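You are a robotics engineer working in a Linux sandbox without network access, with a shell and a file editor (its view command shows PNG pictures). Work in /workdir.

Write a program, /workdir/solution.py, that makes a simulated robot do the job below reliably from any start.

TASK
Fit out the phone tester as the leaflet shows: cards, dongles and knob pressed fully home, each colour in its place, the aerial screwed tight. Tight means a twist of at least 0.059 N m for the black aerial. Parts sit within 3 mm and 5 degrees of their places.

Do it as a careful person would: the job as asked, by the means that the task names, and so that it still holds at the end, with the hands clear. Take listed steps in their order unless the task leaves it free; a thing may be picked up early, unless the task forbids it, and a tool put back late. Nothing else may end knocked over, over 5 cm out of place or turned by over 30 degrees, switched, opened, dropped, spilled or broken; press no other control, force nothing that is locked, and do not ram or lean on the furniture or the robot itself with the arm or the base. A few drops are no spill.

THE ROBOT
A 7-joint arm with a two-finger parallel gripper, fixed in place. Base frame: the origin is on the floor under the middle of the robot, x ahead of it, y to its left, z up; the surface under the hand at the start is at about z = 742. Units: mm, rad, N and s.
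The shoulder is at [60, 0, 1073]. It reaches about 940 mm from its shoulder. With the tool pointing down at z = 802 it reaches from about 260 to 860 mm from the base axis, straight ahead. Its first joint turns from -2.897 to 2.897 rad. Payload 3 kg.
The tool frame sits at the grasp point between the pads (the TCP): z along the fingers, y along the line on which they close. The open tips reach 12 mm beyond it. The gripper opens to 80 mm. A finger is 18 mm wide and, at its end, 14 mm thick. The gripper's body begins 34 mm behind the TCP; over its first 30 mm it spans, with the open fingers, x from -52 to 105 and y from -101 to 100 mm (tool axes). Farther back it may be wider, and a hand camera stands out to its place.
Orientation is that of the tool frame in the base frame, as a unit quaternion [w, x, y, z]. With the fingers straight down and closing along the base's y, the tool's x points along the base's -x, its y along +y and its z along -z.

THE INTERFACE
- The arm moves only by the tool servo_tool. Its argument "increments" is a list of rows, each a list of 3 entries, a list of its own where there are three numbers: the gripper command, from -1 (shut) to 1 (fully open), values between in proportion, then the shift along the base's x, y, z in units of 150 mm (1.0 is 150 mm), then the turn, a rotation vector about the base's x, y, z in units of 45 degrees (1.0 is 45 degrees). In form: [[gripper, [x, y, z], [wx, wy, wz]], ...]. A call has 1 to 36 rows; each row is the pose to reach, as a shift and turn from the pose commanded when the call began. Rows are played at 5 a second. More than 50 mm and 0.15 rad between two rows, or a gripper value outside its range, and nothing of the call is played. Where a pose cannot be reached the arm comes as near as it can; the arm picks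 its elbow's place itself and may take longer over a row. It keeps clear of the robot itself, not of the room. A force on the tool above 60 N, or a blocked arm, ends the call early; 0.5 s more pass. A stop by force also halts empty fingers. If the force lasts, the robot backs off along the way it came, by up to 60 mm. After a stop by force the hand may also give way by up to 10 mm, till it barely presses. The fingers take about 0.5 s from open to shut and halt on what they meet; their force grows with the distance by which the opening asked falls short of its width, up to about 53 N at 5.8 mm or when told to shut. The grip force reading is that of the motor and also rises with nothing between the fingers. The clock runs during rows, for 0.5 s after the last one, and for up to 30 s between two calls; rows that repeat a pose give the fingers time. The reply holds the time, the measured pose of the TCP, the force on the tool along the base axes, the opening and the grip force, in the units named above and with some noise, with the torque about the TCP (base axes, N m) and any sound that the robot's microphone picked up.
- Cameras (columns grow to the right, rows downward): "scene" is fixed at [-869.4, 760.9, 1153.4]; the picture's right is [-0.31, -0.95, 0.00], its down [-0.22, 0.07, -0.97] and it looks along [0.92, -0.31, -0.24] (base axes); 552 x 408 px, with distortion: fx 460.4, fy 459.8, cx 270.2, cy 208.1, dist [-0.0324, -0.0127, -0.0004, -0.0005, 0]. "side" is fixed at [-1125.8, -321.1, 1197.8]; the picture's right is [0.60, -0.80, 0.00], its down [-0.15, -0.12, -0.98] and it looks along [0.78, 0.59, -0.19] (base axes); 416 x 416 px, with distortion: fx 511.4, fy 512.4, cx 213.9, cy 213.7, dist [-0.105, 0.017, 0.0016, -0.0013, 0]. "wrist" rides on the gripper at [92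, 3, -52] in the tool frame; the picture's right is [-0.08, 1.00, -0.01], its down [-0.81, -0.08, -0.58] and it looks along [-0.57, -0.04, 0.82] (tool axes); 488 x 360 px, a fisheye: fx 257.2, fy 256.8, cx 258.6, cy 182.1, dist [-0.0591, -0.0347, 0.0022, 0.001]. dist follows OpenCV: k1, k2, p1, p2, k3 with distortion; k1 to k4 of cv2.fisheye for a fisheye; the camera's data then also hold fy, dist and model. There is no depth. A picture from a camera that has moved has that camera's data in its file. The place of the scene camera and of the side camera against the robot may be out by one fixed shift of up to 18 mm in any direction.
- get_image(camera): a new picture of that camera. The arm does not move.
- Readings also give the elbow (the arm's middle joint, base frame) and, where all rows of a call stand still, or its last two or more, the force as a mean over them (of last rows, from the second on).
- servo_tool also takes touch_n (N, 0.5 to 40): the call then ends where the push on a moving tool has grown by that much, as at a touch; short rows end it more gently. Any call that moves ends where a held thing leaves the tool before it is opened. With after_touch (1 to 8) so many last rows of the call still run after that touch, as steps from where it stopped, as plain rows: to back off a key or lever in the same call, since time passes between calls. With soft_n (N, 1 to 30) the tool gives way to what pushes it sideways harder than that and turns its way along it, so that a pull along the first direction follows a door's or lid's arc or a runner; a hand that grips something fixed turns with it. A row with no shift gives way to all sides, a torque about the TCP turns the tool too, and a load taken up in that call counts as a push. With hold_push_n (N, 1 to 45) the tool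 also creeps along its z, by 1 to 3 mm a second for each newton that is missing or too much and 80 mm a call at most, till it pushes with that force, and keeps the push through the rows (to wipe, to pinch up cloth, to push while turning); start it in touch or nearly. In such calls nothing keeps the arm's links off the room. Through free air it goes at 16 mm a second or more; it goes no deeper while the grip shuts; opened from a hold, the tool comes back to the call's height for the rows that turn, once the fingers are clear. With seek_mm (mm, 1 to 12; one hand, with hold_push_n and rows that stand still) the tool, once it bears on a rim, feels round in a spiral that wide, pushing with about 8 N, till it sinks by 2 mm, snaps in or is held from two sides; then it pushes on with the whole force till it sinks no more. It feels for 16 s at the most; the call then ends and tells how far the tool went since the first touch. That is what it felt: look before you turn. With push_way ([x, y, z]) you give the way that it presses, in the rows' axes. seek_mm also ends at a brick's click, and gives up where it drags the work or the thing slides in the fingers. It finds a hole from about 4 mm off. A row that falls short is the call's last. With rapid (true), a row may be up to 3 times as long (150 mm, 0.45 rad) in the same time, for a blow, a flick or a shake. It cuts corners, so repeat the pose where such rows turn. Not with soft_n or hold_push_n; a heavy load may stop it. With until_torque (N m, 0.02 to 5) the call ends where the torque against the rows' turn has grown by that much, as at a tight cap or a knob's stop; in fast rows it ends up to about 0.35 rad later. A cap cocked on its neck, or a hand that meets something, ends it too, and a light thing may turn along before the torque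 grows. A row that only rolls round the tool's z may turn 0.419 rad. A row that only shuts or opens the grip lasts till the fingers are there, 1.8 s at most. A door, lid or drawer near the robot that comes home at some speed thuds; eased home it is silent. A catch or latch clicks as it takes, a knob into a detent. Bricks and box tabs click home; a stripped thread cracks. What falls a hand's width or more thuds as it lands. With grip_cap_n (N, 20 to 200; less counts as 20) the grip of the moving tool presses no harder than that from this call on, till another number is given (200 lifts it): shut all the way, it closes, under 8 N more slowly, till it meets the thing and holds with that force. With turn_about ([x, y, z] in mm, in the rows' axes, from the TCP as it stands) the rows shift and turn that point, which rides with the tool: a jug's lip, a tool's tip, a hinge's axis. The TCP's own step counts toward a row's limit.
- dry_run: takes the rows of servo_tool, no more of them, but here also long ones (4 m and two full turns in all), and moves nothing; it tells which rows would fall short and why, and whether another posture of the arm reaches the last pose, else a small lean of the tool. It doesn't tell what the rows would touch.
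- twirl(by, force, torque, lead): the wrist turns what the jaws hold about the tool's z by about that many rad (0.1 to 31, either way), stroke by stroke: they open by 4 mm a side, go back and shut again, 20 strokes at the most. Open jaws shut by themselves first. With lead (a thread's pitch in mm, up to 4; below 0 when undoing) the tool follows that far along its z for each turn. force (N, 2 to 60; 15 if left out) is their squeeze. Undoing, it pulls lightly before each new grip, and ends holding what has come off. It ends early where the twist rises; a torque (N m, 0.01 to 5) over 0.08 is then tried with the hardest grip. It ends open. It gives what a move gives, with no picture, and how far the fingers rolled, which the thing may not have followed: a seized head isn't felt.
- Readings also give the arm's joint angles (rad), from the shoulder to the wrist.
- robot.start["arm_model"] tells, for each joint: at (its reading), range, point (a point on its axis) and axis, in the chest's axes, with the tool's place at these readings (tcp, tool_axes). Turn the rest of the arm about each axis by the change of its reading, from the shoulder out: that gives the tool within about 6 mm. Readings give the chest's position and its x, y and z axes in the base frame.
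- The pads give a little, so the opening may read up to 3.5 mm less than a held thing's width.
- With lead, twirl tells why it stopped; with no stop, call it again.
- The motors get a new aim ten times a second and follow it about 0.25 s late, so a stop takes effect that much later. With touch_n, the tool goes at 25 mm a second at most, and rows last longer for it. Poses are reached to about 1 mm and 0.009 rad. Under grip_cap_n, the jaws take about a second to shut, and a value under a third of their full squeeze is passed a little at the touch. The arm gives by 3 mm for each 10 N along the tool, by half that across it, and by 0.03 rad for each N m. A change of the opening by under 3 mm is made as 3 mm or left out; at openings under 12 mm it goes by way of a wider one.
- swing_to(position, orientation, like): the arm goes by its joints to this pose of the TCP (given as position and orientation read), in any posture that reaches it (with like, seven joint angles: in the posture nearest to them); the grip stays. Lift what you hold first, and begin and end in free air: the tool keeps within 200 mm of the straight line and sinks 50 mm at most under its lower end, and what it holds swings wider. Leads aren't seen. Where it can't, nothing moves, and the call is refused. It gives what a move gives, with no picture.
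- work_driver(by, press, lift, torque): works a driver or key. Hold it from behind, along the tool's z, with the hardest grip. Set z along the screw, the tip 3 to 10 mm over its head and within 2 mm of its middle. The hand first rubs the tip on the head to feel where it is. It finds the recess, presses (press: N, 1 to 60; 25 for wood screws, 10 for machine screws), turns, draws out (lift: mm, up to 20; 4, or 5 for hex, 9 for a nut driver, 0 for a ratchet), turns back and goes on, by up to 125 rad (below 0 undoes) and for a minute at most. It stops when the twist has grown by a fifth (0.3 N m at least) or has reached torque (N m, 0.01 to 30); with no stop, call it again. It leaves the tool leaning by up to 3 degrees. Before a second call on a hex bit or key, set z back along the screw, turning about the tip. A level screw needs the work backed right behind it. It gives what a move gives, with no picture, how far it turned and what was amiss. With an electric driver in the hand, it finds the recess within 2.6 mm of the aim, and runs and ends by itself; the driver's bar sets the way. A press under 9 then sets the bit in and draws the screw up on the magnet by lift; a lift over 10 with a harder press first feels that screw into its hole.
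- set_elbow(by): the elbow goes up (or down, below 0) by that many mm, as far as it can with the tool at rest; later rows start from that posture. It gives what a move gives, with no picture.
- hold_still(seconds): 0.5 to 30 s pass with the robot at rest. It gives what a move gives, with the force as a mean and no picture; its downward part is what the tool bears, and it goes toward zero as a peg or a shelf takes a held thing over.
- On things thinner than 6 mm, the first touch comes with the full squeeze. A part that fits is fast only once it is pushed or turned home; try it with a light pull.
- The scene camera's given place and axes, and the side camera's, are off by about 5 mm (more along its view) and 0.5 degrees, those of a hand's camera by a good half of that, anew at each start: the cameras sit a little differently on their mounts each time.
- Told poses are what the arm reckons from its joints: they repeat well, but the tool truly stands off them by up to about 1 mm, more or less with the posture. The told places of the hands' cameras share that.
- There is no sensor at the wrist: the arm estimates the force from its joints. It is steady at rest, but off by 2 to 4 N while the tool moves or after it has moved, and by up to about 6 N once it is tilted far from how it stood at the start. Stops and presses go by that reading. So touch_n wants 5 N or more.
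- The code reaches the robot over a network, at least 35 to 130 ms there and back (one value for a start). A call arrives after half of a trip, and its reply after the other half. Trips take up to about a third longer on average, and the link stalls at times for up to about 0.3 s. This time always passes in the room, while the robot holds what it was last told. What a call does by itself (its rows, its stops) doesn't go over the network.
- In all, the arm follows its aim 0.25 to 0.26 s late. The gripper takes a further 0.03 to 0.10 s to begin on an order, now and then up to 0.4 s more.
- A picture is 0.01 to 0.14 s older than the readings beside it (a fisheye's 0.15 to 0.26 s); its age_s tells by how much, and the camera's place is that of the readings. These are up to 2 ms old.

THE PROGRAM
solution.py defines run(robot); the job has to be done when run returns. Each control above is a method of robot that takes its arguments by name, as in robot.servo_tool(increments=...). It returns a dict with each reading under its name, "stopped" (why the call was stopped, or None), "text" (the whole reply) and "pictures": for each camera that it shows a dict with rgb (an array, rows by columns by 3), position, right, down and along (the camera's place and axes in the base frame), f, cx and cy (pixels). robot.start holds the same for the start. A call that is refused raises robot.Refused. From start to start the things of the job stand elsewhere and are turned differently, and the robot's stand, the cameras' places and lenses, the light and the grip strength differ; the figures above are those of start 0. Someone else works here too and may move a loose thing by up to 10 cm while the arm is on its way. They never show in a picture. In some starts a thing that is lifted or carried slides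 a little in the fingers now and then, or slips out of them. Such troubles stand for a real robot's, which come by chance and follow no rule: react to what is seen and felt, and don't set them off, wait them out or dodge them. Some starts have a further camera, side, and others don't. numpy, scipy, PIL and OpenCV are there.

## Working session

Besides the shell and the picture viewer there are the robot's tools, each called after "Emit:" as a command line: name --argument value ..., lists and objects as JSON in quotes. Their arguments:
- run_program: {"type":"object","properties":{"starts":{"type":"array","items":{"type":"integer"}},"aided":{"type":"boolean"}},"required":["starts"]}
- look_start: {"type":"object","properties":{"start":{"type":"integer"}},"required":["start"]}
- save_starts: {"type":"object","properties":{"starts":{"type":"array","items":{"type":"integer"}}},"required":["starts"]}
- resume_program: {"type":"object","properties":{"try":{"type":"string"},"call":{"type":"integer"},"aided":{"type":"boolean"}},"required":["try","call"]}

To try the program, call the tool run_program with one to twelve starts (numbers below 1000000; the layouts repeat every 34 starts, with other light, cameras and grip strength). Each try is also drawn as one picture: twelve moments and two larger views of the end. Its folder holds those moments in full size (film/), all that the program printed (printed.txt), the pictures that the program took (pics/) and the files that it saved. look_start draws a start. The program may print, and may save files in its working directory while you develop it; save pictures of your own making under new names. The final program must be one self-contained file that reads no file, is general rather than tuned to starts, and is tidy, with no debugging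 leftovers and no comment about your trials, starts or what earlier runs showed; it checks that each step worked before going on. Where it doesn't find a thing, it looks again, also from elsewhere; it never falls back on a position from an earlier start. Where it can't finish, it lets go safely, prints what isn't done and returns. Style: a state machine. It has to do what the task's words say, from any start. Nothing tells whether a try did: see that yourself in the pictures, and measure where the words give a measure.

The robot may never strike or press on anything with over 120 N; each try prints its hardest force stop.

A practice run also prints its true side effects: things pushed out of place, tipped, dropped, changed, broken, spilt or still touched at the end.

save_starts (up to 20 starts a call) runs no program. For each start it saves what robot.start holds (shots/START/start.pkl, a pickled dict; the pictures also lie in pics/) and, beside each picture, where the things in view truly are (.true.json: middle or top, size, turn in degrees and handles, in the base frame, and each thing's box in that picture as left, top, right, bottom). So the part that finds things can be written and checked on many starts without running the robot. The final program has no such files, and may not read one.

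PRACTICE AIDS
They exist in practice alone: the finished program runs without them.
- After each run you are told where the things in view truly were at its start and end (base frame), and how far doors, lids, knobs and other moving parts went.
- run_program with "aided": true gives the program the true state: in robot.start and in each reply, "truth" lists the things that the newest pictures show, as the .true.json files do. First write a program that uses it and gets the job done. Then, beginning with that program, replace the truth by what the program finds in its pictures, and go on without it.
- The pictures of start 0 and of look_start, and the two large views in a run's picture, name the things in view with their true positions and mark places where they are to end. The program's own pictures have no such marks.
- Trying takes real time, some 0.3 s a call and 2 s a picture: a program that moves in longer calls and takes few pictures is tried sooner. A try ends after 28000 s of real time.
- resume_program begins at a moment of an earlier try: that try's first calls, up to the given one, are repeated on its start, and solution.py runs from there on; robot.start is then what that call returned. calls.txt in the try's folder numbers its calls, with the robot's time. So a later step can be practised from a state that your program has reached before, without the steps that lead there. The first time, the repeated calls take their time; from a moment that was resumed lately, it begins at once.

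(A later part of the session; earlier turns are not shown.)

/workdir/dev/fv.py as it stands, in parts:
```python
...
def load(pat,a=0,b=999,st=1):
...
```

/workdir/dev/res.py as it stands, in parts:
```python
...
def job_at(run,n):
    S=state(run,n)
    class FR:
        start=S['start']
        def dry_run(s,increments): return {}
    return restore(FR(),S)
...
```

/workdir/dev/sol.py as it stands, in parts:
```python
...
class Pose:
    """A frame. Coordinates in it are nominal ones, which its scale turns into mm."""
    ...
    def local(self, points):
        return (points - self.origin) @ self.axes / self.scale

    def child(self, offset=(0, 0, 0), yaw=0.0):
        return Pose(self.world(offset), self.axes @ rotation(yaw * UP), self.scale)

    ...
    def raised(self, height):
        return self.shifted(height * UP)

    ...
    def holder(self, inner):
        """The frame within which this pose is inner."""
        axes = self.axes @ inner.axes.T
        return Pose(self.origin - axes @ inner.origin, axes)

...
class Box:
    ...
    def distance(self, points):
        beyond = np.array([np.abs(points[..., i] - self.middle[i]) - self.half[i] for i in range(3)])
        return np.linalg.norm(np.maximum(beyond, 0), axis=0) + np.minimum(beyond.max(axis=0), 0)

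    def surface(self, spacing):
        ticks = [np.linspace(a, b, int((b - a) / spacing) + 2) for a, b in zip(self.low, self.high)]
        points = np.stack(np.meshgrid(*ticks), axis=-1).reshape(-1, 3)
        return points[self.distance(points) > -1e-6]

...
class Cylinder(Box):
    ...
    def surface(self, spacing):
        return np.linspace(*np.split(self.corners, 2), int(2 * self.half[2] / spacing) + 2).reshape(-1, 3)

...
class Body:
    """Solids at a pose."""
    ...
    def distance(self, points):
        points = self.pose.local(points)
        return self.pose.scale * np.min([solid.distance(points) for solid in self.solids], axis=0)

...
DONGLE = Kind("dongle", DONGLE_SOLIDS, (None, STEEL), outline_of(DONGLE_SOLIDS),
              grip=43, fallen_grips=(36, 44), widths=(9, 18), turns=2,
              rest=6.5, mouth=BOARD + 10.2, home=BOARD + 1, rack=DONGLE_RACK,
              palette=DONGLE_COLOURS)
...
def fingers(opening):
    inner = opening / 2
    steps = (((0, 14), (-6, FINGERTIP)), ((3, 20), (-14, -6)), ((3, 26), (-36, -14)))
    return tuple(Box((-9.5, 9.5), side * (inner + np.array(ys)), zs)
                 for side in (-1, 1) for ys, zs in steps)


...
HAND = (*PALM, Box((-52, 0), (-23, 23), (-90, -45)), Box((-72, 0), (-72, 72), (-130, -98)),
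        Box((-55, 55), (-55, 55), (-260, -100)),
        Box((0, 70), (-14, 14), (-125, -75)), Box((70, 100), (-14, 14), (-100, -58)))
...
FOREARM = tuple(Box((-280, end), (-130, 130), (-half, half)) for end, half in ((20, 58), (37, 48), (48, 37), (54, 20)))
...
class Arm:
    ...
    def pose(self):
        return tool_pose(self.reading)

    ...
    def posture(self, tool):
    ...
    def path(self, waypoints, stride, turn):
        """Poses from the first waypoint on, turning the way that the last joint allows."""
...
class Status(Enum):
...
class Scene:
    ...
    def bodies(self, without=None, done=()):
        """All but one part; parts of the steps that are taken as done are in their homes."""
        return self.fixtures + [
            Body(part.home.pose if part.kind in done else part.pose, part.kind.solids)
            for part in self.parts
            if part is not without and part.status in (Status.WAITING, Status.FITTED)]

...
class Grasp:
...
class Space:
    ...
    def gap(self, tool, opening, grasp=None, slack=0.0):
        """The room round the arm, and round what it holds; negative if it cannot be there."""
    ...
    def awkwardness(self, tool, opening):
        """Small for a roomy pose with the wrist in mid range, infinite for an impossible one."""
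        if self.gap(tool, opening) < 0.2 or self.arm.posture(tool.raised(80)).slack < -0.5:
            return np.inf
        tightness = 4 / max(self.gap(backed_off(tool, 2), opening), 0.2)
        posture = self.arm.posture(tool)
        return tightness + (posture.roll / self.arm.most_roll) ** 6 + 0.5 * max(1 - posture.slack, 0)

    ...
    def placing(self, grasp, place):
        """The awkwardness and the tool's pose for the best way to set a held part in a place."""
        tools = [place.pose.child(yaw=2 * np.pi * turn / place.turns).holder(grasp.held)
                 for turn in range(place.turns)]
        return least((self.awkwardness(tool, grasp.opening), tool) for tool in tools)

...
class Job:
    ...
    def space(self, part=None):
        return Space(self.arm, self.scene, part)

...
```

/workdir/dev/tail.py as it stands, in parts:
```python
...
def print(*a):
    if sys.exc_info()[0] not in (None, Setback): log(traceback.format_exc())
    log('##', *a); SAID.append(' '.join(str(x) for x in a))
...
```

```bash
cd /workdir && cat src/20_models.py; cat dev/tail.py; cat dev/story.py; cat dev/res.py; cat dev/ed.py
```

```text
# ---------------------------------------------------------------------------------------------
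# The things of the job at their nominal size. Each frame has its origin under the thing's middle.
# ---------------------------------------------------------------------------------------------

ROUGH_BENCH_HEIGHT = 742.0

# The tester: x runs along its rows of sockets, y from the dongles' row to the cards' row.
BOARD = 26.2
BOARD_SIZE = (192.0, 122.0)
COLUMNS = (-76.0, -40.0, -4.0, 32.0)
CARD_ROW, DONGLE_ROW = 30.0, -34.0
SHAFT, STUD = (74.0, -30.0), (74.0, 36.0)
CARD_SOCKETS = tuple(Box.upright(9.2, 37.7, BOARD, BOARD + 9.4, x, CARD_ROW) for x in COLUMNS)
USB_SOCKETS = tuple(Box.upright(11.2, 18.7, BOARD, BOARD + 10.2, x, DONGLE_ROW) for x in COLUMNS)
TESTER_CASE = (Box.upright(200, 130, 0, BOARD), Box.upright(240, 24, 0, 5))
TESTER_FITTINGS = (*CARD_SOCKETS, *USB_SOCKETS, Box.upright(8, 8, BOARD, BOARD + 16.5, *SHAFT),
                   Box.upright(8, 8, BOARD, BOARD + 15, *STUD))

# The racks: y runs along the row of seats.
SEATS = (-69.0, -23.0, 23.0, 69.0)
CARD_RACK = (Box.upright(55.7, 183.6, 0, 24.3),)
DONGLE_RACK = (Box.upright(39.7, 183.5, 0, 16.5),)

# The leaflet: x runs along its foot; its drawings are given on the leaning sheet.
LEAFLET_SLOPE = 60 * DEG
SHEET = (Box((-224, 224), (0, 325), (-2, 0)),)
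PLAN_MIDDLE, PLAN_SCALE = (134.75, 73.5), 0.6
DARK_DRAWINGS = (rectangle(*PLAN_MIDDLE, 119.5, 78),
                 [(-99, 81), (-99, 69), (1, 23), (46, 66), (46, 78), (-55, 122)],
                 [(-212, 218), (-142, 188), (-112, 215), (-112, 223), (-177, 252)])


# Colours as they look beside paper of this brightness.
PAPER = 235
CARD_COLOURS = {"green": (53, 105, 70), "red": (140, 56, 58),
                "black": (52, 53, 55), "blue": (58, 84, 145)}
DONGLE_COLOURS = {"yellow": (200, 172, 60), "orange": (198, 104, 54),
                  "white": (215, 215, 210), "purple": (98, 66, 140)}
BLACK, WHITE, GOLD, STEEL = (45, 45, 46), (215, 215, 205), (175, 130, 50), (170, 172, 180)


@dataclass(frozen=True, eq=False)
class Kind:
    """A kind of part. It stands along z, and is widest along x; a card's tab is at +x."""
    name: str
    solids: tuple
    paints: tuple        # of the solids; None is the part's own colour
    outline: Callable    # as it stands
    grip: float          # height of the grasp point over the foot of a part that stands,
    fallen_grips: tuple  # and of one that has fallen over
    widths: tuple        # between the jaws, when they close along y and along x
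    turns: int           # in so many equal turns it fits its place
    rest: float          # height of its foot over the bench where it waits,
    mouth: float         # where it first meets its place on the tester,
    home: float          # and where it is fully home
    inset: float = 0.0   # how far beyond the TCP the grasp point lies
    rack: tuple = ()
    palette: dict = None

    @property
    def top(self):
        return self.solids[0].high[2]

    @property
    def middle(self):
        return (self.top + (len(self.solids) > 1) * self.solids[-1].high[2]) / 2 * UP

    @property
    def is_round(self):
        return self.widths[0] == self.widths[1]

    def whole_outline(self, eye):
        """The outline in any pose. Of the knob it has the faces' rims and the bore as well."""
        lines, slant = [outline_of(self.solids)(eye)], unit(eye - self.middle)[2]
        if self is KNOB and abs(slant) > 0.3:
            rim = ring(*self.solids[0].ends[int(slant > 0)], ANY_TONE, 26)
            lines += [rim.only(rim.outward @ eye > 11)] + [ring(2.7, 0, DARKER, 16)] * int(slant < 0)
        return Edges.join(lines)

    def settled(self, pose, height):
        """How the part comes to rest when it is let go at this pose on a level of this height."""
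        middle = pose.world(self.middle)
        for _ in range(4):
            faces = ConvexHull(Body(pose, self.solids).corners() - middle).equations
            pose = pose.turned(swing(faces[(faces[:, 2] / faces[:, 3]).argmax(), :3], -UP), middle)
        return pose.raised(height - Body(pose, self.solids).corners()[:, 2].min())


def ring(radius, height, tone, count):
    ways = towards(np.linspace(0, 2 * np.pi, count, endpoint=False))
    return Edges.of(radius * ways + height * UP, np.cross(UP, ways), ways, tone)


def knob_outline(eye):
    """The near rim of the knob's top, which may look like the bench but is paler than its side."""
    rim = ring(10.2, 15.7, PALER, 44 * int(unit(eye - 16 * UP)[2] > 0.2))
    return rim.only(rim.outward @ eye > 11)


CARD_SOLIDS = (Box.upright(40.2, 6.9, 39.3, 48.8), Box((13.3, 20.2), (-3.7, 3.7), (38, 49.6)),
               Box.upright(39.4, 1.6, 9, 39.3), Box.upright(30, 1.6, 0, 9))
DONGLE_SOLIDS = (Box.upright(17.5, 8.2, 10.8, 48.9), Box.upright(12, 4.5, 0, 10.8))
AERIAL_SOLIDS = (Cylinder(4.6, 31, 77, 3.8), Cylinder(5.7, 9, 31), Cylinder(6.8, 0, 9))

CARD = Kind("card", CARD_SOLIDS, (None, WHITE, None, GOLD), outline_of(CARD_SOLIDS),
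            grip=44.5, fallen_grips=(44, 49), widths=(7, 40), turns=1,
            rest=4.3, mouth=BOARD + 9.4, home=BOARD + 1, rack=CARD_RACK, palette=CARD_COLOURS)
DONGLE = Kind("dongle", DONGLE_SOLIDS, (None, STEEL), outline_of(DONGLE_SOLIDS),
              grip=43, fallen_grips=(36, 44), widths=(9, 18), turns=2,
              rest=6.5, mouth=BOARD + 10.2, home=BOARD + 1, rack=DONGLE_RACK,
              palette=DONGLE_COLOURS)
KNOB = Kind("knob", (Cylinder(11, 0, 16, 10),), (STEEL,), knob_outline,
            grip=11, fallen_grips=(11,), widths=(21.5, 21.5), turns=24,
            rest=0, mouth=BOARD + 16.5, home=BOARD + 4.5, inset=6.5)
AERIAL = Kind("aerial", AERIAL_SOLIDS, (BLACK, BLACK, GOLD), outline_of(AERIAL_SOLIDS[:2], DARKER),
              grip=68, fallen_grips=(42, 56, 68), widths=(8.5, 8.5), turns=24,
              rest=5, mouth=BOARD + 15, home=BOARD + 6)
AERIAL_STAND = (Cylinder(16, 0, 4),)
THREAD_PITCH = 0.7


def top_rim(box, tone, spacing):
    return Edges.polygon(rectangle(*box.middle[:2], *2 * box.half[:2]), box.high[2], tone, spacing)


def tester_outline(eye):
    """The blue board has little red in it, and more blue than its chips."""
    lines = [Edges.polygon(rectangle(0, 0, *BOARD_SIZE), BOARD, (-1, 0, 0), 9)]
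    for x, slot, usb in zip(COLUMNS, CARD_SOCKETS, USB_SOCKETS):
        rim = top_rim(slot, (1, 0, 0), 3)
        lines += [rim.only(((eye - rim.points) * rim.outward).sum(axis=1) < 0),
                  top_rim(usb, (1, 0, 0), 3),
                  Edges.polygon(rectangle(x + 14.8, 3.8, 12.6, 12.5), BOARD, (1, 0, -1), 4)]
    edges = Edges.join(lines)
    covered = np.any([box.hides(eye, edges.points, 1) for box in CARD_SOCKETS + USB_SOCKETS], axis=0)
    return edges.only(~covered | (edges.points[:, 2] > BOARD + 1))


def sheet_of(leaflet):
    return replace(leaflet, axes=leaflet.axes @ rotation((LEAFLET_SLOPE, 0, 0)))


def leaflet_outline(_eye):
    flat = Edges.join(Edges.polygon(corners, 0, DARKER, 6) for corners in DARK_DRAWINGS)
    return flat.placed(sheet_of(Pose.level((0, 0, 0))))


# The hand, in the tool's frame, and the forearm, along whose x the wrist lies.
FINGERTIP = 11.5


@lru_cache
def fingers(opening):
    inner = opening / 2
    steps = (((0, 14), (-6, FINGERTIP)), ((3, 20), (-14, -6)), ((3, 26), (-36, -14)))
    return tuple(Box((-9.5, 9.5), side * (inner + np.array(ys)), zs)
                 for side in (-1, 1) for ys, zs in steps)


PALM = (Box((-21, 21), (-97, 97), (-42, -35)), Box((-26, 26), (-101, 101), (-100, -41)))
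HAND = (*PALM, Box((-52, 0), (-23, 23), (-90, -45)), Box((-72, 0), (-72, 72), (-130, -98)),
        Box((-55, 55), (-55, 55), (-260, -100)),
        Box((0, 70), (-14, 14), (-125, -75)), Box((70, 100), (-14, 14), (-100, -58)))
CAMERA_RADIUS = 18.0
FOREARM = tuple(Box((-280, end), (-130, 130), (-half, half)) for end, half in ((20, 58), (37, 48), (48, 37), (54, 20)))




# ---- dev recorder (not part of the final program)
import sys, pickle, traceback, time, builtins
DROP = {}  # {'card':.25,'dongle':.35,'knob':.8,'aerial':.7}; MOST_SETBACKS = 5; MOST_STEPS = 45
np.set_printoptions(precision=1, suppress=True, linewidth=200)
LOG, REC, JOB, SAID = [], [], [], []
KEYS = ('time_s','position','orientation','ft_force','moment','width','finger_force','joint angles','elbow','chest position','chest axes','text','pictures','truth','stopped','mean force',"joints allow a turn about the tool's z of")
def log(*a): LOG.append(' '.join(str(x) for x in a))
def print(*a):
    if sys.exc_info()[0] not in (None, Setback): log(traceback.format_exc())
    log('##', *a); SAID.append(' '.join(str(x) for x in a))
def solids_name(s): return next((k for k, v in globals().items() if v is s), 'KNOB.solids')
class Spy:
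    def __init__(s, robot):
        s.robot, s.start, s.Refused, s.n, s.dropped = robot, robot.start, robot.Refused, 0, set()
        s.rng = np.random.default_rng(int(np.asarray(robot.start['pictures'].get('wrist', {}).get('rgb', 0)).sum()))
    def drop(s, kw):
        j = JOB[0]; rows = kw['increments']; s.dropped.add(j.part)
        if s.rng.uniform() >= DROP.get(j.part.kind.name, 0): return None
        k = int(len(rows) * s.rng.uniform() ** 1.5 * 0.85); g = 2 * (j.arm.opening + 12) / 80 - 1; log('## HARNESS DROP', k, len(rows))
        rows = rows[:k] + [[g, *r[1:]] for r in rows[k:k + 2]]; rows += [rows[-1]] * 2 + [[-1, *rows[-1][1:]]] * 3
        r = s.robot.servo_tool(increments=rows)
        return {**r, 'stopped': 'the held thing left the tool'}
    def __getattr__(s, name):
        def call(**kw):
            s.n += 1; j = JOB[0]; T = j.scene.tester
            r = name == 'servo_tool' and j.state is State.CARRY and j.part not in s.dropped and s.drop(kw) or getattr(s.robot, name)(**kw)
            tag = f"{s.n} {j.state.name} {j.part.name if j.part else ''} {name[:5]}"
            extra = {k: v for k, v in r.items() if k not in KEYS and not k.startswith('stopped')}
            if name == 'dry_run':
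                if 'would fall short' in r: log(tag, str(extra)[:200])
                return r
            if name == 'get_image':
                REC.append(dict(n=s.n, state=j.state.name, part=j.part.name if j.part else None, pic=r['pictures']['wrist'], width=j.arm.opening, truth=r.get('truth'),
                                held=j.grasp and vars(j.grasp.held), pose=j.part and vars(j.part.pose), home=j.part and vars(j.part.home.pose), paints=j.part and j.part.paints, visit=len(VISITS),
                                bodies=[(vars(b.pose), solids_name(b.solids)) for b in j.scene.bodies(j.part)],
                                parts=[(p.name, vars(p.pose), p.status.name) for p in j.scene.parts]))
                log(tag); return {k: v for k, v in r.items() if k != 'truth'}
            if name == 'swing_to': log('#> swing', j.part.name, r['joint angles'])
            P = tool_pose(r); where = P.origin; A = np.eye(3)
            if T: A = T.axes; where = (P.origin - T.origin) @ A
            foot = '' if not j.holding else f"foot{(P.carrying(j.grasp.held).origin - j.place.pose.origin) @ A}"
            po = j.arm.posture(P)
            log(tag, ','.join(k for k in kw if k not in ('increments', 'camera')), 't', r['time_s'], where, foot, 'F', np.array(r.get('mean force', r['ft_force'])) @ A, 'w', r['width'],
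                'q7 %.2f/%.2f el %d' % (r['joint angles'][6], po.roll - .785, po.forearm.local(r['elbow'])[1]), (r['stopped'] or '').split('; the commanded')[0], extra or '')
            return {k: v for k, v in r.items() if k != 'truth'}
        return call
VISITS = []
def true_of(part):
    for r in REC[:-4:-1]:
        for t in r['truth'] or []:
            if all(w in t['name'] for w in part.name.split()): return t
def watch(name):
    f = getattr(Job, name)
    def g(j):
        VISITS.append(name); t = time.process_time(); held = j.grasp and j.grasp.held; nxt = f(j); p, T = j.part, j.scene.tester
        if name == 'choose' and nxt is State.PICK:
            h = j.grasp.held
            log('#> plan', p.name, 'pitch', round(np.arctan2(-h.axes[0, 2], -h.axes[2, 2]) / DEG), 'w', round(j.grasp.width), 'shallow' * int(j.grasp.bite < 6), 'home' if j.place is p.home else (T.local(j.place.pose.origin), round(j.place.pose.tilt / DEG)), 'cpu', round(time.process_time() - t))
        if name == 'choose' and nxt is State.SWEEP: log('#> ' + ('drag' if j.stroke.drags else 'push') + str(j.stroke.distance), p.name, j.stroke.shift @ T.axes)
        if name == 'carry' and j.hold.held is not held: log('#> slid', p.name, j.hold.held.origin - held.origin, rotation_vector(j.hold.held.axes @ held.axes.T) / DEG)
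        if name == 'find':
            tr = true_of(p); m = p.pose.world(p.kind.top/2*UP)
            log('#> found', p.name, T.local(m), 'tilt', round(p.pose.tilt / DEG), 'true', tr and ((m - tr['centre']), tr.get('tilt')), [round(float(getattr(j, 'note', 0)), 2)])
        return nxt
    setattr(Job, name, g)
for st in State:
    if st is not State.END: watch(st.name.lower())
def run(robot):
    job = Job(Spy(robot)); JOB.append(job); t = time.process_time(); gave = []
    try:
        job.run()
        while DROP and job.pending and len(gave) < 4:
            gave.append(job.part.name); job.scene.parts.remove(job.part); job.scene.fixtures.append(Body(job.part.pose, job.part.kind.solids)); job.state = State.CHOOSE; job.run()
    except Exception: e = traceback.format_exc(); log(e); builtins.print(job.state, job.part and job.part.name, e[-160:])
    builtins.print(len(SAID) - 1, 'setbacks;', gave or '', SAID[-1:])
    sc = job.scene; log('cpu', time.process_time() - t)
    pickle.dump(dict(start=robot.start, rec=REC, mount=job.arm.mount.error, tester=sc.tester and vars(sc.tester), leaflet=job.leaflet and vars(job.leaflet),
                     racks={k.name: vars(b.pose) for k in (CARD, DONGLE) for b in sc.fixtures if b.solids is k.rack}, parts=[(p.kind.name, p.name, vars(p.home.pose), vars(p.pose), p.status.name, p.paints) for p in sc.parts]), open('rec.pkl', 'wb'))
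    open('log.txt', 'w').write('\n'.join(LOG) + '\n')
import sys,glob,re,itertools
AB={'it slipped out of the fingers':'slip','there is no room to grasp it':'noroom','the jaws did not close on it':'nogrip','it was not found':'notfound','the hand met something':'met','it did not go in':'notin','it did not snap in':'nosnap','there is no free way':'noway','it is not where it was':'moved','it did not go home':'nothome','it did not get tight':'nottight'}
for d in sorted(glob.glob('/workdir/runs/'+sys.argv[1]),key=lambda d:int(d.split('_start')[1].split('_')[0])):
    ev={}; last=None
    try: L=open(d+'/log.txt').read().splitlines()
    except OSError: continue
    for l in L:
        if l.startswith('Traceback'): ev.setdefault('CRASH',[]).append('!')
        if not l.startswith('#') or 'Not done' in l or 'fitted out' in l: continue
        m=re.search(r'(\w+ card|\w+ dongle|knob|aerial|bench)',l); p=m.group(1) if m else last; last=p; r=l[m.end():] if m else l
        if 'HARNESS' in l: e='DROP'
        elif l.startswith('#> plan'):
            m=re.search(r'pitch (\S+) w (\d+) (\w*) (home|\(.*, (\d+)\))',r); e=f"p{m[1]}w{m[2]}{m[3][:1]}"+('' if m[4]=='home' else '>rest' if m[5]=='0' else '>lie')
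        elif l.startswith('#> found'):
            v=re.findall(r'\[([^\]]*)\]',r); n=lambda s:[float(x) for x in s.replace(',',' ').split()]
            e='@%d,%d,%d'%tuple(n(v[0]))+'t'+re.search(r'tilt (\d+)',r)[1]
            if 'array' in r:
                err=sum(x*x for x in n(v[1]))**.5
                if err>2: e+='(ERR%d s%s)'%(err,n(v[-1])[-1])
        elif l.startswith('#>'): e=l.split()[1]
        else: t=r.split(': ',1)[-1]; e=l.split()[1][:2]+':'+AB.get(t,t[:40])
        if not(e=='CA:slip' and ev.get(p,[''])[-1]=='DROP'): ev.setdefault(p,[]).append(e)
    print(d.split('/')[-1])
    for p,e in ev.items():
        if len(e)>1 or not e[0].startswith('p'):
            s=' '.join(e); s=re.sub(r'(@\S+ CH:noroom)( @[^ (]+ CH:noroom)+',r'\1*',s); s=re.sub(r'(\S+)( \1)+(?= |$)',r'\1*',s); print('  ',p[:8],s)
from util import *
import base64,zlib,sol
exec(open('/workdir/dev/state.py').read())
def state(run,n):
    D=pickle.load(open(f'/workdir/runs/{run}/rec.pkl','rb')); st=dict(D['start']); st.pop('truth',0)
    st['pictures']={'wrist':{k:v for k,v in st['pictures']['wrist'].items() if k!='rgb'}}
    rs=[r for r in D['rec'] if r['parts']]; r=[r for r in rs if r['n']<=n][-1]
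    info={p[1]:(p[2],p[5]) for p in D['parts']}; info.update({q['part']:(q['home'],q['paints']) for q in rs})
    return dict(start=st,mount=D['mount'],tester=D['tester'],leaflet=D['leaflet'],racks=D['racks'],now=r['parts'],part=r['part'],info=info,aerial=rs[0]['parts'][-1][1])
def job_at(run,n):
    S=state(run,n)
    class FR:
        start=S['start']
        def dry_run(s,increments): return {}
    return restore(FR(),S)
if __name__=='__main__':   # res.py RUN N [< extra code defining setup(job)]
    S=state(sys.argv[1],int(sys.argv[2])); b=base64.b64encode(zlib.compress(pickle.dumps(S))).decode()
    tail=open('/workdir/dev/tail.py').read().replace('job = Job(Spy(robot)); JOB.append(job);','job = restore(Spy(robot), SAVED); JOB.append(job);').replace('        job.run()\n        while','        setup(job); job.run()\n        while')
    open('/workdir/solution.py','w').write(open('/workdir/dev/sol.py').read()+open('/workdir/dev/state.py').read()+tail+f'\nimport base64, zlib\nSAVED = pickle.loads(zlib.decompress(base64.b64decode("{b}")))\nDROP = {{}}\ndef setup(job): pass\n'+sys.stdin.read())
def edit(p,*pairs):
    import glob
    p=glob.glob('/workdir/src/'+p+'*')[0] if p.isdigit() else p
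    s=open(p).read()
    for a,b in pairs:
        if isinstance(a,tuple): i=s.index(a[0]); j=s.index(a[1],i) if a[1] else len(s); s=s[:i]+b+s[j:]
        else: assert a in s,a; s=s.replace(a,b)
    open(p,'w').write(s)
```

```bash
cd /workdir && python3 dev/story.py '032*'; grep -n "purple dongle" runs/032_start83/log.txt | cut -c1-220 | head -80
```

```text
032_start77
   knob p-15w22 @73,-30,37t0
032_start78
032_start79
032_start80
   knob CH:noroom @137,52,8t0 p-15w22 PI:met @137,52,8t0 p-15w22 PI:met @137,52,8t0 p-15w22 PI:met @137,52,8t0 p-15w22
032_start81
   aerial p0w9 IN:notin
032_start82
   black ca p0w7 slid
032_start83
   purple d p0w8 CA:noway* @-110,-164,24t0 p0w17
   aerial p0w8 IN:notin p0w8 PI:moved @137,28,6t92 p-73w8s
032_start84
   yellow d p0w9 IN:notin
   white do p0w9 IN:notin
032_start85
032_start86
   yellow d p-7w9 PI:slip @210,27,14t112 p-124w39s>lie @-46,-108,4t90 p-90w18s>lie @-40,-118,4t90 p-70w19s
032_start87
   aerial p0w8 IN:notin
032_start91
152:#> plan purple dongle pitch 0 w 8  home cpu 2
153:167 PICK purple dongle servo  t 298.3 [ -4.1 -32.8 100.9]  F [ 1.3  0.3 -2.2] w 37.5 q7 -0.53/-0.49 el 10  
154:169 PICK purple dongle servo  t 302.3 [180.3 -41.6  82.3]  F [-1.1 -1.3 -0.2] w 37.5 q7 -2.18/-2.28 el -25  
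155:170 PICK purple dongle get_i
156:171 PICK purple dongle servo  t 303.7 [180.3 -41.6  82.3]  F [-1.2 -2.1  0.1] w 19.5 q7 -2.18/-2.28 el -25  
157:172 PICK purple dongle servo touch_n t 306.3 [180.3 -41.4  46.2]  F [-1.5 -0.1  1.6] w 19.5 q7 -2.18/-2.27 el -25  
158:173 PICK purple dongle servo  t 307.6 [180.3 -41.4  47.5]  F [ 0.6 -0.6 -0.7] w 19.5 q7 -2.18/-2.28 el -25  
159:174 PICK purple dongle servo  t 308.8 [180.2 -41.6  46.4]  F [-0.8  1.3 -0.1] w 19.5 q7 -2.18/-2.27 el -25  
160:175 PICK purple dongle servo  t 310.0 [180.  -42.8  46.5]  F [ 0.1  0.5 -1.5] w 8.4 q7 -2.18/-2.28 el -25  
161:176 PICK purple dongle servo  t 311.9 [180.2 -40.7  82. ] foot[150.   -8.6  16.1] F [-1.4 -0.9 -2.2] w 8.4 q7 -2.18/-2.27 el -26  
162:## CARRY purple dongle: there is no free way
163:177 RECOVER purple dongle servo  t 314.0 [180.2 -40.5 116.7] foot[150.   -8.4  50.8] F [-0.6 -1.4 -2.3] w 8.4 q7 -2.18/-2.27 el -26  
164:## CARRY purple dongle: there is no free way
165:178 RECOVER purple dongle servo  t 316.1 [180.1 -40.9 151.8] foot[150.   -8.8  85.9] F [-0.7 -1.  -0.7] w 8.4 q7 -2.18/-2.27 el -27  
166:## CARRY purple dongle: there is no free way
167:180 CARRY purple dongle servo  t 320.0 [-104.3 -155.8   61. ] foot[-0.4 -0.  20.7] F [-0.2  0.   0.2] w 8.4 q7 -0.90/-0.94 el -8  
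168:181 LAY purple dongle servo touch_n t 323.4 [-104.1 -155.1   40. ] foot[-0.2  0.7 -0.3] F [-1.3  1.1 -1.9] w 8.4 q7 -0.89/-0.94 el -9 stopped in row 13: the force on the tool changed by as much as was asked 
169:182 LAY purple dongle servo  t 324.6 [-104.4 -155.8   40. ]  F [-0.6  1.4 -0.6] w 19.5 q7 -0.89/-0.94 el -9  
170:183 LAY purple dongle servo  t 326.2 [-104.  -156.1   74.7]  F [ 0.9 -1.  -1. ] w 19.5 q7 -0.89/-0.94 el -10  
171:184 FIND purple dongle servo  t 327.7 [-103.9 -156.    74.7]  F [ 0.9 -1.2 -1. ] w 79.7 q7 -0.89/-0.94 el -10  
172:186 FIND purple dongle servo  t 330.8 [ -27.9 -141.9  188.3]  F [-2.9  1.  -1.7] w 79.7 q7 -2.06/-2.13 el -19  
173:187 FIND purple dongle get_i
174:189 FIND purple dongle servo  t 335.0 [ -97.9 -232.1  188.9]  F [-0.6  2.4 -0.5] w 79.7 q7 -0.46/-0.44 el 4  
175:190 FIND purple dongle get_i
176:192 FIND purple dongle servo  t 339.1 [-181.4 -154.   188.7]  F [-1.3 -0.9 -1.9] w 79.7 q7 1.48/1.46 el -7  
177:193 FIND purple dongle get_i
178:195 FIND purple dongle servo  t 346.2 [-125.2 -160.   133.5]  F [-0.9  0.4 -1.7] w 79.7 q7 1.41/1.34 el -17  
179:196 FIND purple dongle get_i
180:198 FIND purple dongle servo  t 350.4 [ -98.4 -175.7  134.2]  F [-0.8 -0.5 -1.9] w 79.7 q7 -0.24/-0.38 el -35  
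181:199 FIND purple dongle get_i
182:201 FIND purple dongle servo  t 354.5 [ -84.2 -148.1  133.2]  F [-0.6 -0.4 -1.4] w 79.7 q7 -1.75/-2.04 el -71  
183:202 FIND purple dongle set_e by t 355.7 [ -84.  -148.5  134. ]  F [-1.   0.9 -0.5] w 79.7 q7 -1.85/-2.04 el -46  {'out of reach, approached as far as the arm can': 'row 1'}
184:203 FIND purple dongle get_i
185:#> found purple dongle [-110.6 -164.5   24.3] tilt 0 true (array([-0.8, -0.2, -0.7]), 0) [1.31]
186:#> plan purple dongle pitch 0 w 17  home cpu 1
187:204 PICK purple dongle servo  t 366.8 [ -83.9 -148.6  133.9]  F [-0.9  1.  -0.5] w 46.8 q7 -1.85/-2.04 el -46  
188:206 PICK purple dongle servo  t 372.4 [-104.9 -154.4   75.1]  F [ 0.2  1.3 -1. ] w 46.8 q7 0.72/0.73 el 1  
189:207 PICK purple dongle get_i
190:208 PICK purple dongle servo  t 373.6 [-104.9 -154.4   75.1]  F [ 0.   1.5 -1. ] w 28.8 q7 0.72/0.73 el 1  
191:209 PICK purple dongle servo touch_n t 376.0 [-103.7 -155.9   40.3]  F [-2.1 -0.6  0.9] w 28.8 q7 0.71/0.73 el 1  
192:210 PICK purple dongle servo  t 377.2 [-103.9 -154.8   40.5]  F [-2.8  0.4 -1.4] w 28.8 q7 0.73/0.73 el 3  
193:211 PICK purple dongle servo  t 378.5 [-104.  -154.9   40.6]  F [-1.3  1.7 -1.2] w 28.8 q7 0.71/0.73 el 1  
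194:212 PICK purple dongle servo  t 379.7 [-104.  -154.9   40.7]  F [-1.6  2.1 -0.3] w 17.1 q7 0.71/0.73 el 1  
195:213 PICK purple dongle servo  t 381.5 [-103.8 -155.5   76.2] foot[-134.2 -123.4    9.8] F [-0.1  0.7 -3.2] w 17.1 q7 0.72/0.73 el 0  
196:215 CARRY purple dongle servo  t 387.4 [ 30.2 -32.4  94.6] foot[ 0.2 -0.1 28.2] F [-0.9  0.1 -1. ] w 17.1 q7 -1.86/-2.09 el -64  
197:216 CARRY purple dongle get_i
198:217 INSERT purple dongle servo touch_n t 389.2 [ 29.6 -31.4  82.5] foot[-0.5  0.5 16.1] F [-1.9 -0.6  1. ] w 17.1 q7 -1.86/-2.10 el -65  
199:218 INSERT purple dongle servo  t 390.4 [ 30.2 -32.8  83.7] foot[ 0.2 -0.9 17.3] F [-1.7 -1.1 -0.9] w 17.1 q7 -1.86/-2.10 el -65  
200:219 INSERT purple dongle servo  t 391.6 [ 30.  -32.2  82.3] foot[ 0.1  0.1 15.9] F [-2.4 -0.6 -1.7] w 17.1 q7 -1.86/-2.10 el -65  
201:220 INSERT purple dongle servo touch_n t 394.2 [ 30.7 -31.6  74.6] foot[0.7 0.7 8.2] F [-0.9 -0.5 -0.5] w 17.1 q7 -1.86/-2.10 el -65 stopped in row 9: the force on the tool changed by as much as was asked 
202:221 INSERT purple dongle servo hold_push_n,seek_mm,push_way t 403.5 [ 28.1 -32.7  69.7] foot[-1.  -0.4  3.3] F [-0.9  0.4  7. ] w 17.1 q7 -1.82/-2.08 el -64 stopped in row 3: it sank and bears again, or is held from 
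203:222 INSERT purple dongle servo touch_n t 404.8 [ 28.2 -32.6  69.7] foot[-0.9 -0.4  3.3] F [-2.2 -2.3  2.5] w 17.1 q7 -1.82/-2.08 el -64  
204:223 INSERT purple dongle servo touch_n t 406.0 [ 28.1 -32.5  69.7] foot[-1.  -0.3  3.3] F [-3.  -3.7  6.3] w 17.1 q7 -1.82/-2.08 el -64  
205:224 INSERT purple dongle servo touch_n t 407.2 [ 28.2 -32.6  69.6] foot[-0.9 -0.3  3.2] F [-4.1 -2.3 10.2] w 17.1 q7 -1.82/-2.08 el -65  
206:225 INSERT purple dongle servo touch_n t 408.4 [ 28.2 -32.4  68.1] foot[-0.9 -0.1  1.7] F [-2.4 -2.3 11.6] w 17.1 q7 -1.82/-2.08 el -65  
207:226 INSERT purple dongle servo touch_n t 409.7 [ 28.4 -32.5  66.3] foot[-0.7 -0.2 -0.1] F [-3.6 -2.8 13.2] w 17.1 q7 -1.82/-2.08 el -64  {'heard': 'snap'}
208:227 INSERT purple dongle servo  t 411.1 [ 28.4 -32.4  66.3] foot[-0.8 -0.2 -0.1] F [-1.9  0.3  1.7] w 17.1 q7 -1.82/-2.08 el -65  
209:228 INSERT purple dongle servo  t 412.3 [ 29.  -32.8  66.2]  F [-1.9  0.3 -0.8] w 29.1 q7 -1.82/-2.09 el -64  
210:229 INSERT purple dongle servo  t 413.9 [ 28.5 -32.6 101.5]  F [-1.3  0.6 -3.2] w 29.1 q7 -1.83/-2.08 el -65  
```

```bash
cd /workdir && grep -n "knob" runs/032_start80/log.txt | grep -v " FIND " | cut -c1-230 | head -70
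```

```text
224:## CHOOSE knob: there is no room to grasp it
225:240 RECOVER knob servo  t 407.4 [ 33.5 -37.3 105.8]  F [ 1.5  1.2 -1. ] w 33.0 q7 -0.74/-0.71 el -4  
226:241 RECOVER knob servo  t 409.4 [ 34.  -36.5 140.8]  F [ 0.8  0.7 -0.1] w 33.0 q7 -0.73/-0.71 el -4  
240:#> found knob [137.6  52.8   8. ] tilt 0 true (array([-0.5, -0.4, -0.2]), 0) [1.4]
241:#> plan knob pitch -15 w 22  home cpu 0
242:261 PICK knob servo  t 464.5 [134.8  51.4 119.5]  F [1.6 1.5 0.3] w 52.0 q7 0.61/0.71 el 24  
243:263 PICK knob servo  t 471.0 [137.3  52.9  56.9]  F [ 2.   2.1 -0.4] w 52.0 q7 -2.37/-2.68 el -37  
244:264 PICK knob get_i
245:265 PICK knob servo  t 472.3 [137.3  53.   56.9]  F [ 2.2  2.1 -0.5] w 34.0 q7 -2.37/-2.68 el -37  
246:266 PICK knob servo touch_n t 474.8 [137.4  52.5  25.9]  F [-1.5 -1.1  7.4] w 34.0 q7 -2.37/-2.69 el -35 stopped in row 10: the force on the tool changed by as much as was asked 
247:## PICK knob: the hand met something
248:267 RECOVER knob servo  t 476.0 [137.1  53.   26.6]  F [-0.1  1.2  2.6] w 45.6 q7 -2.36/-2.68 el -35  
249:268 RECOVER knob servo  t 477.9 [137.2  52.4  60.7]  F [ 0.4  1.  -1.8] w 45.9 q7 -2.37/-2.68 el -36  
263:#> found knob [137.5  52.8   8. ] tilt 0 true (array([-0.5, -0.3, -0.3]), 0) [1.37]
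264:#> plan knob pitch -15 w 22  home cpu 1
265:288 PICK knob servo  t 528.0 [145.2  54.6 119.2]  F [2.2 2.  0.7] w 52.0 q7 -2.11/-2.21 el -24  
266:290 PICK knob servo  t 530.5 [137.1  52.   57. ]  F [ 1.4  2.  -0.8] w 52.0 q7 -2.40/-2.70 el -35  
267:291 PICK knob get_i
268:292 PICK knob servo  t 531.8 [137.1  52.   57. ]  F [ 1.5  1.5 -1.1] w 34.0 q7 -2.40/-2.70 el -35  
269:293 PICK knob servo touch_n t 534.1 [136.6  52.7  25.8]  F [-0.8  1.7 -0.1] w 34.0 q7 -2.39/-2.70 el -34 stopped in row 9: the force on the tool changed by as much as was asked 
270:## PICK knob: the hand met something
271:294 RECOVER knob servo  t 535.3 [136.3  53.2  26.6]  F [0.4 3.6 1. ] w 45.6 q7 -2.39/-2.70 el -33  
272:295 RECOVER knob servo  t 537.3 [136.3  52.8  61.1]  F [ 2.4  1.6 -0.8] w 45.9 q7 -2.40/-2.70 el -35  
286:#> found knob [137.5  52.6   8.1] tilt 0 true (array([-0.7, -0.4, -0.2]), 0) [1.4]
287:#> plan knob pitch -15 w 22  home cpu 1
288:315 PICK knob servo  t 593.2 [144.5  55.1 119. ]  F [1.4 1.5 0.8] w 52.0 q7 -2.22/-2.32 el -24  
289:317 PICK knob servo  t 595.5 [137.4  52.2  56.9]  F [ 2.5  2.9 -0.3] w 52.0 q7 -2.40/-2.70 el -32  
290:318 PICK knob get_i
291:319 PICK knob servo  t 597.0 [137.5  52.2  56.8]  F [ 2.9  3.3 -0.1] w 34.0 q7 -2.40/-2.70 el -32  
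292:320 PICK knob servo touch_n t 599.5 [136.8  52.8  25.8]  F [-1.  -1.1  5.8] w 34.0 q7 -2.38/-2.69 el -31 stopped in row 9: the force on the tool changed by as much as was asked 
293:## PICK knob: the hand met something
294:321 RECOVER knob servo  t 600.7 [136.4  53.2  26.5]  F [0.1 2.3 0.4] w 45.6 q7 -2.38/-2.69 el -31  
295:322 RECOVER knob servo  t 602.6 [136.9  53.   60.8]  F [ 1.8  1.2 -0.2] w 45.9 q7 -2.39/-2.69 el -33  
309:#> found knob [137.6  52.7   8. ] tilt 0 true (array([-0.7, -0.5, -0.2]), 0) [1.35]
310:#> plan knob pitch -15 w 22  home cpu 1
311:342 PICK knob servo  t 656.3 [143.5  56.5 119.3]  F [-0.1  2.2 -0.5] w 52.0 q7 -2.52/-2.63 el -28  
312:344 PICK knob servo  t 658.1 [137.2  52.8  56.9]  F [ 1.4  1.8 -0.1] w 52.0 q7 -2.40/-2.69 el -32  
313:345 PICK knob get_i
314:346 PICK knob servo  t 659.4 [137.3  52.8  56.9]  F [1.1 2.  0.2] w 34.0 q7 -2.40/-2.69 el -32  
315:347 PICK knob servo touch_n t 662.0 [137.9  52.4  25.8]  F [ 0.5 -1.3  6.2] w 34.3 q7 -2.38/-2.69 el -29  
316:348 PICK knob servo  t 663.2 [137.9  52.4  26. ]  F [-4.9 -5.9 13. ] w 34.3 q7 -2.38/-2.69 el -29  
317:349 PICK knob servo  t 664.4 [137.8  52.6  25.7]  F [-7.5 -9.2 20.2] w 34.7 q7 -2.37/-2.69 el -28  
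318:350 PICK knob servo  t 665.5 [139.   54.4  25.3]  F [-2.7 -4.3 18.2] w 20.7 q7 -2.40/-2.70 el -31  
319:351 PICK knob servo  t 667.1 [135.9  49.7  45.1] foot[ 62.7  80.8 -11.8] F [ 0.7  1.1 -1.7] w 20.7 q7 -2.40/-2.70 el -31  
320:353 CARRY knob servo  t 674.0 [ 78.7 -30.   88.5] foot[ 1.   0.4 31.6] F [ 2.6 -0.1  1. ] w 20.7 q7 0.58/0.79 el 30  
321:354 CARRY knob get_i
322:355 INSERT knob servo touch_n t 675.8 [ 77.  -31.   77.7] foot[-0.6 -0.5 20.8] F [3.2 0.  0.5] w 20.7 q7 0.56/0.79 el 30  
323:356 INSERT knob servo  t 676.9 [ 77.9 -30.2  76.5] foot[ 0.2  0.5 19.6] F [2.4 1.9 1.3] w 20.7 q7 0.55/0.78 el 30  
324:357 INSERT knob servo  t 678.1 [ 77.6 -29.9  77.6] foot[ 0.   0.6 20.7] F [3.  1.4 0.9] w 20.7 q7 0.56/0.78 el 30  
325:358 INSERT knob servo touch_n t 681.8 [ 77.  -30.4  57.5] foot[-0.6  0.1  0.6] F [1.4 1.2 0.8] w 20.7 q7 0.56/0.79 el 30 stopped in row 16: the force on the tool changed by as much as was asked 
326:359 INSERT knob servo touch_n t 683.0 [ 77.2 -30.2  57.4] foot[-0.4  0.4  0.5] F [0.9 0.7 3.8] w 20.7 q7 0.56/0.79 el 30  
327:360 INSERT knob servo touch_n t 684.1 [ 77.2 -30.2  57.3] foot[-0.3  0.4  0.4] F [1.  0.6 7.2] w 20.7 q7 0.56/0.79 el 30  
328:361 INSERT knob servo touch_n t 685.3 [ 77.2 -30.2  57.1] foot[-0.3  0.4  0.2] F [-0.4 -0.9 11.2] w 20.7 q7 0.56/0.79 el 30  
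329:362 INSERT knob servo touch_n t 686.5 [ 77.2 -30.2  56. ] foot[-0.3  0.4 -0.9] F [ 0.6  0.8 13.4] w 20.7 q7 0.56/0.79 el 30  {'heard': 'snap'}
330:363 INSERT knob servo  t 687.9 [ 77.2 -30.1  56. ] foot[-0.4  0.5 -0.9] F [0.5 2.9 1. ] w 20.7 q7 0.56/0.79 el 30  
331:364 INSERT knob servo  t 689.0 [ 77.6 -30.7  55.9]  F [1.9 0.3 1.4] w 33.7 q7 0.56/0.79 el 30  
332:365 INSERT knob servo  t 690.6 [ 78.  -31.1  90.9]  F [ 3.2 -0.5 -1.2] w 33.7 q7 0.57/0.79 el 30  
```

```bash
cd /workdir/dev && cat state.py; cat util.py | head -60; cat > t70.py <<'E'
import res, sol, pickle
from sol import *
np.set_printoptions(precision=1, suppress=True, linewidth=200)
j=res.job_at('032_start80',265)
D=pickle.load(open('/workdir/runs/032_start80/rec.pkl','rb'))
r=[r for r in D['rec'] if r['n']==264][0]
T=j.scene.tester; part=[p for p in j.scene.parts if p.name=='knob'][0]
tool=Pose(**r['pose']).holder(Pose(**r['held']))
print('scale',T.scale,'tool',(tool.origin-T.origin)@T.axes, (T.axes.T@tool.axes).round(2))
sp=j.space(part)
for b in j.scene.bodies(part):
    P=b.surface()
    out=[]
    for nm,sol_ in [('fing',fingers(34)),('cam',sp.camera)]+[('H%d'%i,(h,)) for i,h in enumerate(HAND)]:
        d=Body(tool,sol_).distance(P); i=d.argmin()
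        if d[i]<(12 if nm!='cam' else 30): out.append((nm,round(d[i],1),tool.local(P[i])))
    d=Body(j.arm.posture(tool).forearm,FOREARM).distance(P).min()
    if d<30: out.append(('fore',round(d,1)))
    if out: print(T.local(b.pose.origin),out)
E
python3 t70.py
```

```text
def restore(robot, S):
    """dev: a Job as it was at a recorded moment"""
    now = robot.start; robot.start = S['start']; job = Job(robot); job.arm.mount.error = S['mount']
    if 'position' in now: job.arm.reading = now; job.arm.asked_opening = now['width']
    sc = job.scene; T = sc.tester = Pose(**S['tester']); job.leaflet = Pose(**S['leaflet']); K = {k.name: k for k in STEPS}
    sc.fixtures = [Body(sheet_of(job.leaflet), SHEET), Body(T, TESTER_CASE), Body(T, TESTER_FITTINGS)]
    for k in (CARD, DONGLE):
        rack = Pose(**S['racks'][k.name]); sc.fixtures.append(Body(rack, k.rack))
        sc.seats[k] = [Place(rack.child((0, y, k.rest)), 2, rack.scale * (k.rack[0].high[2] - k.rest)) for y in SEATS]
    for n, pose, st in S['now']:
        k = K[n.split()[-1]]; home, paints = S['info'][n]
        sc.parts.append(Part(k, n, paints, Place(Pose(**home), k.turns, T.scale * (k.mouth - k.home)), Pose(**pose), Status[st]))
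    A = Pose(**S['aerial']); sc.fixtures.append(Body(A.child(-AERIAL.rest * UP), AERIAL_STAND)); sc.seats[AERIAL] = [Place(A, 24, 0)]
    job.part = next((p for p in sc.parts if p.name == S['part']), None); job.state = State.CHOOSE
    return job
from sol import *
import pickle,time,sys
from cam import save
def draw(V,items,centre=None,half=60,z=4):
    """items: (pose, outline) pairs; crop round centre (world)"""
    im=cv2.resize(V.rgb.astype(np.uint8),None,fx=z,fy=z,interpolation=cv2.INTER_CUBIC)
    for k,(pose,ol) in enumerate(items):
        e=ol(pose.local(V.eye)); px=V.project(pose.world(e.points))
        for p in px: cv2.circle(im,tuple(np.round((p+.5)*z-.5).astype(int).tolist()),0 if z<3 else 1,[(0,255,0),(255,0,255),(255,255,0)][k%3],-1)
    if centre is not None:
        c=np.round(V.project(centre)*z).astype(int); h=int(half*z); c=np.clip(c,0,[im.shape[1],im.shape[0]])
        im=np.pad(im,((h,h),(h,h),(0,0)))[c[1]:c[1]+2*h,c[0]:c[0]+2*h]
    return np.ascontiguousarray(im[::-1,::-1])
def label(im,t): cv2.putText(im,str(t),(3,14),0,0.5,(255,255,0),1); return im
def sheet(f,ims,cols):
    ims=list(ims)
    while len(ims)%cols: ims.append(ims[0]*0)
    save(f,np.vstack([np.hstack(ims[i:i+cols]) for i in range(0,len(ims),cols)]))
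def old(s):
    d=pickle.load(open(f'/workdir/runs/006_start{s}/views.pkl','rb')); m=Mount()
    Vs=[View(v,tool_pose({'position':v['tcp'],'orientation':v['q']}),80,m) for v in d['views']]
    T=spot_tester(Vs[0]); use=Vs[:2]+Vs[4:11]
    for k in range(2):
        tr=[t for V in use for t in fit([V],T,tester_outline,doubt(5,5,5,yaw=1) if k==0 else doubt(1,1,1),wide=k==0).traces]
        T=calibrate(tr,T,m)
    return Vs,T,{t['name']:t for t in d['truth']}
np.set_printoptions(precision=2,suppress=True,linewidth=170)
import glob,os
class Run:
    def __init__(s,d):
        s.name=os.path.basename(d.rstrip('/')); s.d=D=pickle.load(open(d+'/rec.pkl','rb')); st=D['start']
        s.mount=Mount(); s.mount.error=D['mount']; s.cam=told_camera(st['pictures']['wrist']).within(tool_pose(st))
        P=lambda v:v and Pose(**v)
        s.tester=P(D['tester']); s.leaflet=P(D['leaflet']); s.racks={k:P(v) for k,v in D['racks'].items()}
        s.K={k.name:k for k in (CARD,DONGLE,KNOB,AERIAL)}; s.V=[]; s.truth0={t['name']:t for t in st.get('truth',[])}
        for r in D['rec']:
            V=View(r['pic'],told_camera(r['pic']).holder(s.cam),r['width'],s.mount)
            V.n,V.state,V.part,V.held,V.pose,V.home,V.width=r['n'],r['state'],r['part'],P(r['held']),P(r['pose']),P(r['home']),r['width']
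            V.truth={short(t['name']):t for t in r['truth'] or []}; V.kind=V.part and s.K[V.part.split()[-1]]; s.V.append(V)
            V.paints,V.visit,V.parts=r.get('paints'),r.get('visit'),r.get('parts'); V.bodies=[Body(P(p),eval(n)) for p,n in r.get('bodies',[])]
        s.truth0={short(n):t for n,t in s.truth0.items()}
        for V in s.of('SURVEY','LOCATE','READ','INVENTORY'): s.truth0={**V.truth,**s.truth0}
    def of(s,*states): return [V for V in s.V if V.state in states]
def short(n): return n.replace(' test','').replace('silver ','').replace('black aerial','aerial')
def runs(pat): return (Run(d) for d in sorted(glob.glob('/workdir/runs/'+pat),key=lambda d:(d.split('_start')[0],int(d.split('_start')[1].split('_')[0]))) if os.path.exists(d+'/rec.pkl'))
from cam import grid
def orth(V,P,ra,rb,res,y=0,st=10):
    A,B=np.meshgrid(np.arange(ra[0],ra[1],res),np.arange(rb[1],rb[0],-res))
    im=cv2.remap(V.rgb,V.project(P.world(np.stack([A,A*0+y,B],-1))).astype(np.float32),None,cv2.INTER_CUBIC)
    return grid((255*(np.clip(im,0,255)/255)**.7).astype(np.uint8),ra,rb,res,st)
scale 1.0165540534923603 tool [137.2  52.6  21.8] [[ 0.9  0.4  0.2]
 [ 0.4 -0.9  0.1]
 [ 0.3  0.  -1. ]]
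[-18.  158.1   0.2] [('H0', np.float64(3.4), array([ 19.7, -99.5, -32.7])), ('H1', np.float64(2.4), array([  24.7, -102.8,  -39.4]))]
[0. 0. 0.] [('H2', np.float64(10.0), array([-54.4, -13.1, -35.3]))]
[177.2 -19.6   0. ] [('fing', np.float64(0.5), array([ 9.6, 31.5,  7.8]))]
```

```bash
cd /workdir/dev && cat > t71.py <<'E'
import res, sol, pickle
from sol import *
np.set_printoptions(precision=1, suppress=True, linewidth=200)
j=res.job_at('032_start83',171)
D=pickle.load(open('/workdir/runs/032_start83/rec.pkl','rb'))
r=[r for r in D['rec'] if r['n']==170][0]
T=j.scene.tester; part=[p for p in j.scene.parts if p.name=='purple dongle'][0]
tool=Pose(**r['pose']).holder(Pose(**r['held']))
g=Grasp(DONGLE,Pose(**r['held']),8.4,20,10)
part.status=Status.HELD
sp=j.space()
c,goal=sp.placing(g,part.home); print(c, goal and j.arm.posture(goal).roll)
for t in range(2):
    tl=part.home.pose.child(yaw=np.pi*t).holder(g.held); print(t,sp.awkwardness(tl,20),sp.gap(tl,20),j.arm.posture(tl).slack,j.arm.posture(tl).roll)
goal=goal.raised(part.home.depth+20); start=tool.raised(35); arm=j.arm
print(sp.gap(start,8.4,g,-1),sp.gap(goal,8.4,g,-1))
for level in min(start.origin[2], goal.origin[2]) + np.arange(0, 250, 12):
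    first, last = (pose.raised(max(level - pose.origin[2], 0)) for pose in (start, goal))
    over=[first,last]
    print(round(level),[round(sp.gap(p,8.4,g,-1)) for p in over+arm.path(over,15,.12)], [round(arm.posture(p).slack,1) for p in over])
E
python3 t71.py
```

```text
1.643328879970227 0.25596932226719593
0 inf -1.0 -1.291041641532458 -2.8856233313225967
1 1.643328879970227 0.4446384933246632 28.743396609604744 0.25596932226719593
25.0 16.776637361139656
813 [25, 17, 25, 25, 25, 25, 25, 25, 24, 18, 11, 10, 11, 17, 19, 17] [np.float64(14.7), np.float64(29.5)]
825 [25, 17, 25, 25, 25, 25, 25, 25, 25, 21, 15, 14, 14, 19, 20, 17] [np.float64(15.0), np.float64(29.5)]
837 [25, 25, 25, 25, 25, 25, 25, 25, 25, 25, 25, 25, 25, 25, 25, 25] [np.float64(15.2), np.float64(29.8)]
849 [25, 25, 25, 25, 25, 25, 25, 25, 25, 25, 25, 25, 25, 25, 25, 25] [np.float64(15.4), np.float64(30.2)]
861 [25, 25, 25, 25, 25, 25, 25, 25, 25, 25, 25, 25, 25, 25, 25, 25] [np.float64(15.4), np.float64(30.5)]
873 [25, 25, 25, 25, 25, 25, 25, 25, 25, 25, 25, 25, 25, 25, 25, 25] [np.float64(15.4), np.float64(30.9)]
885 [25, 25, 25, 25, 25, 25, 25, 25, 25, 25, 25, 25, 25, 25, 25, 25] [np.float64(15.3), np.float64(31.2)]
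897 [25, 25, 25, 25, 25, 25, 25, 25, 25, 25, 25, 25, 25, 25, 25, 25] [np.float64(15.2), np.float64(31.6)]
909 [25, 25, 25, 25, 25, 25, 25, 25, 25, 25, 25, 25, 25, 25, 25, 25] [np.float64(15.0), np.float64(31.6)]
921 [25, 25, 25, 25, 25, 25, 25, 25, 25, 25, 25, 25, 25, 25, 25, 25] [np.float64(14.7), np.float64(31.6)]
933 [25, 25, 25, 25, 25, 25, 25, 25, 25, 25, 25, 25, 25, 25, 25, 25] [np.float64(14.3), np.float64(31.6)]
945 [25, 25, 25, 25, 25, 25, 25, 25, 25, 25, 25, 25, 25, 25, 25, 25] [np.float64(13.9), np.float64(31.6)]
957 [25, 25, 25, 25, 25, 25, 25, 25, 25, 25, 25, 25, 25, 25, 25, 25] [np.float64(13.4), np.float64(31.6)]
969 [25, 25, 25, 25, 25, 25, 25, 25, 25, 25, 25, 25, 25, 25, 25, 25] [np.float64(12.8), np.float64(31.6)]
981 [25, 25, 25, 25, 25, 25, 25, 25, 25, 25, 25, 25, 25, 25, 25, 25] [np.float64(12.2), np.float64(31.6)]
993 [25, 25, 25, 25, 25, 25, 25, 25, 25, 25, 25, 25, 25, 25, 25, 25] [np.float64(11.4), np.float64(31.6)]
1005 [25, 25, 25, 25, 25, 25, 25, 25, 25, 25, 25, 25, 25, 25, 25, 25] [np.float64(10.7), np.float64(31.6)]
1017 [25, 25, 25, 25, 25, 25, 25, 25, 25, 25, 25, 25, 25, 25, 25, 25] [np.float64(9.8), np.float64(31.6)]
1029 [25, 25, 25, 25, 25, 25, 25, 25, 25, 25, 25, 25, 25, 25, 25, 25] [np.float64(8.9), np.float64(31.6)]
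1041 [25, 25, 25, 25, 25, 25, 25, 25, 25, 25, 25, 25, 25, 25, 25, 25] [np.float64(7.9), np.float64(31.6)]
1053 [25, 25, 25, 25, 25, 25, 25, 25, 25, 25, 25, 25, 25, 25, 25, 25] [np.float64(6.9), np.float64(31.6)]
```

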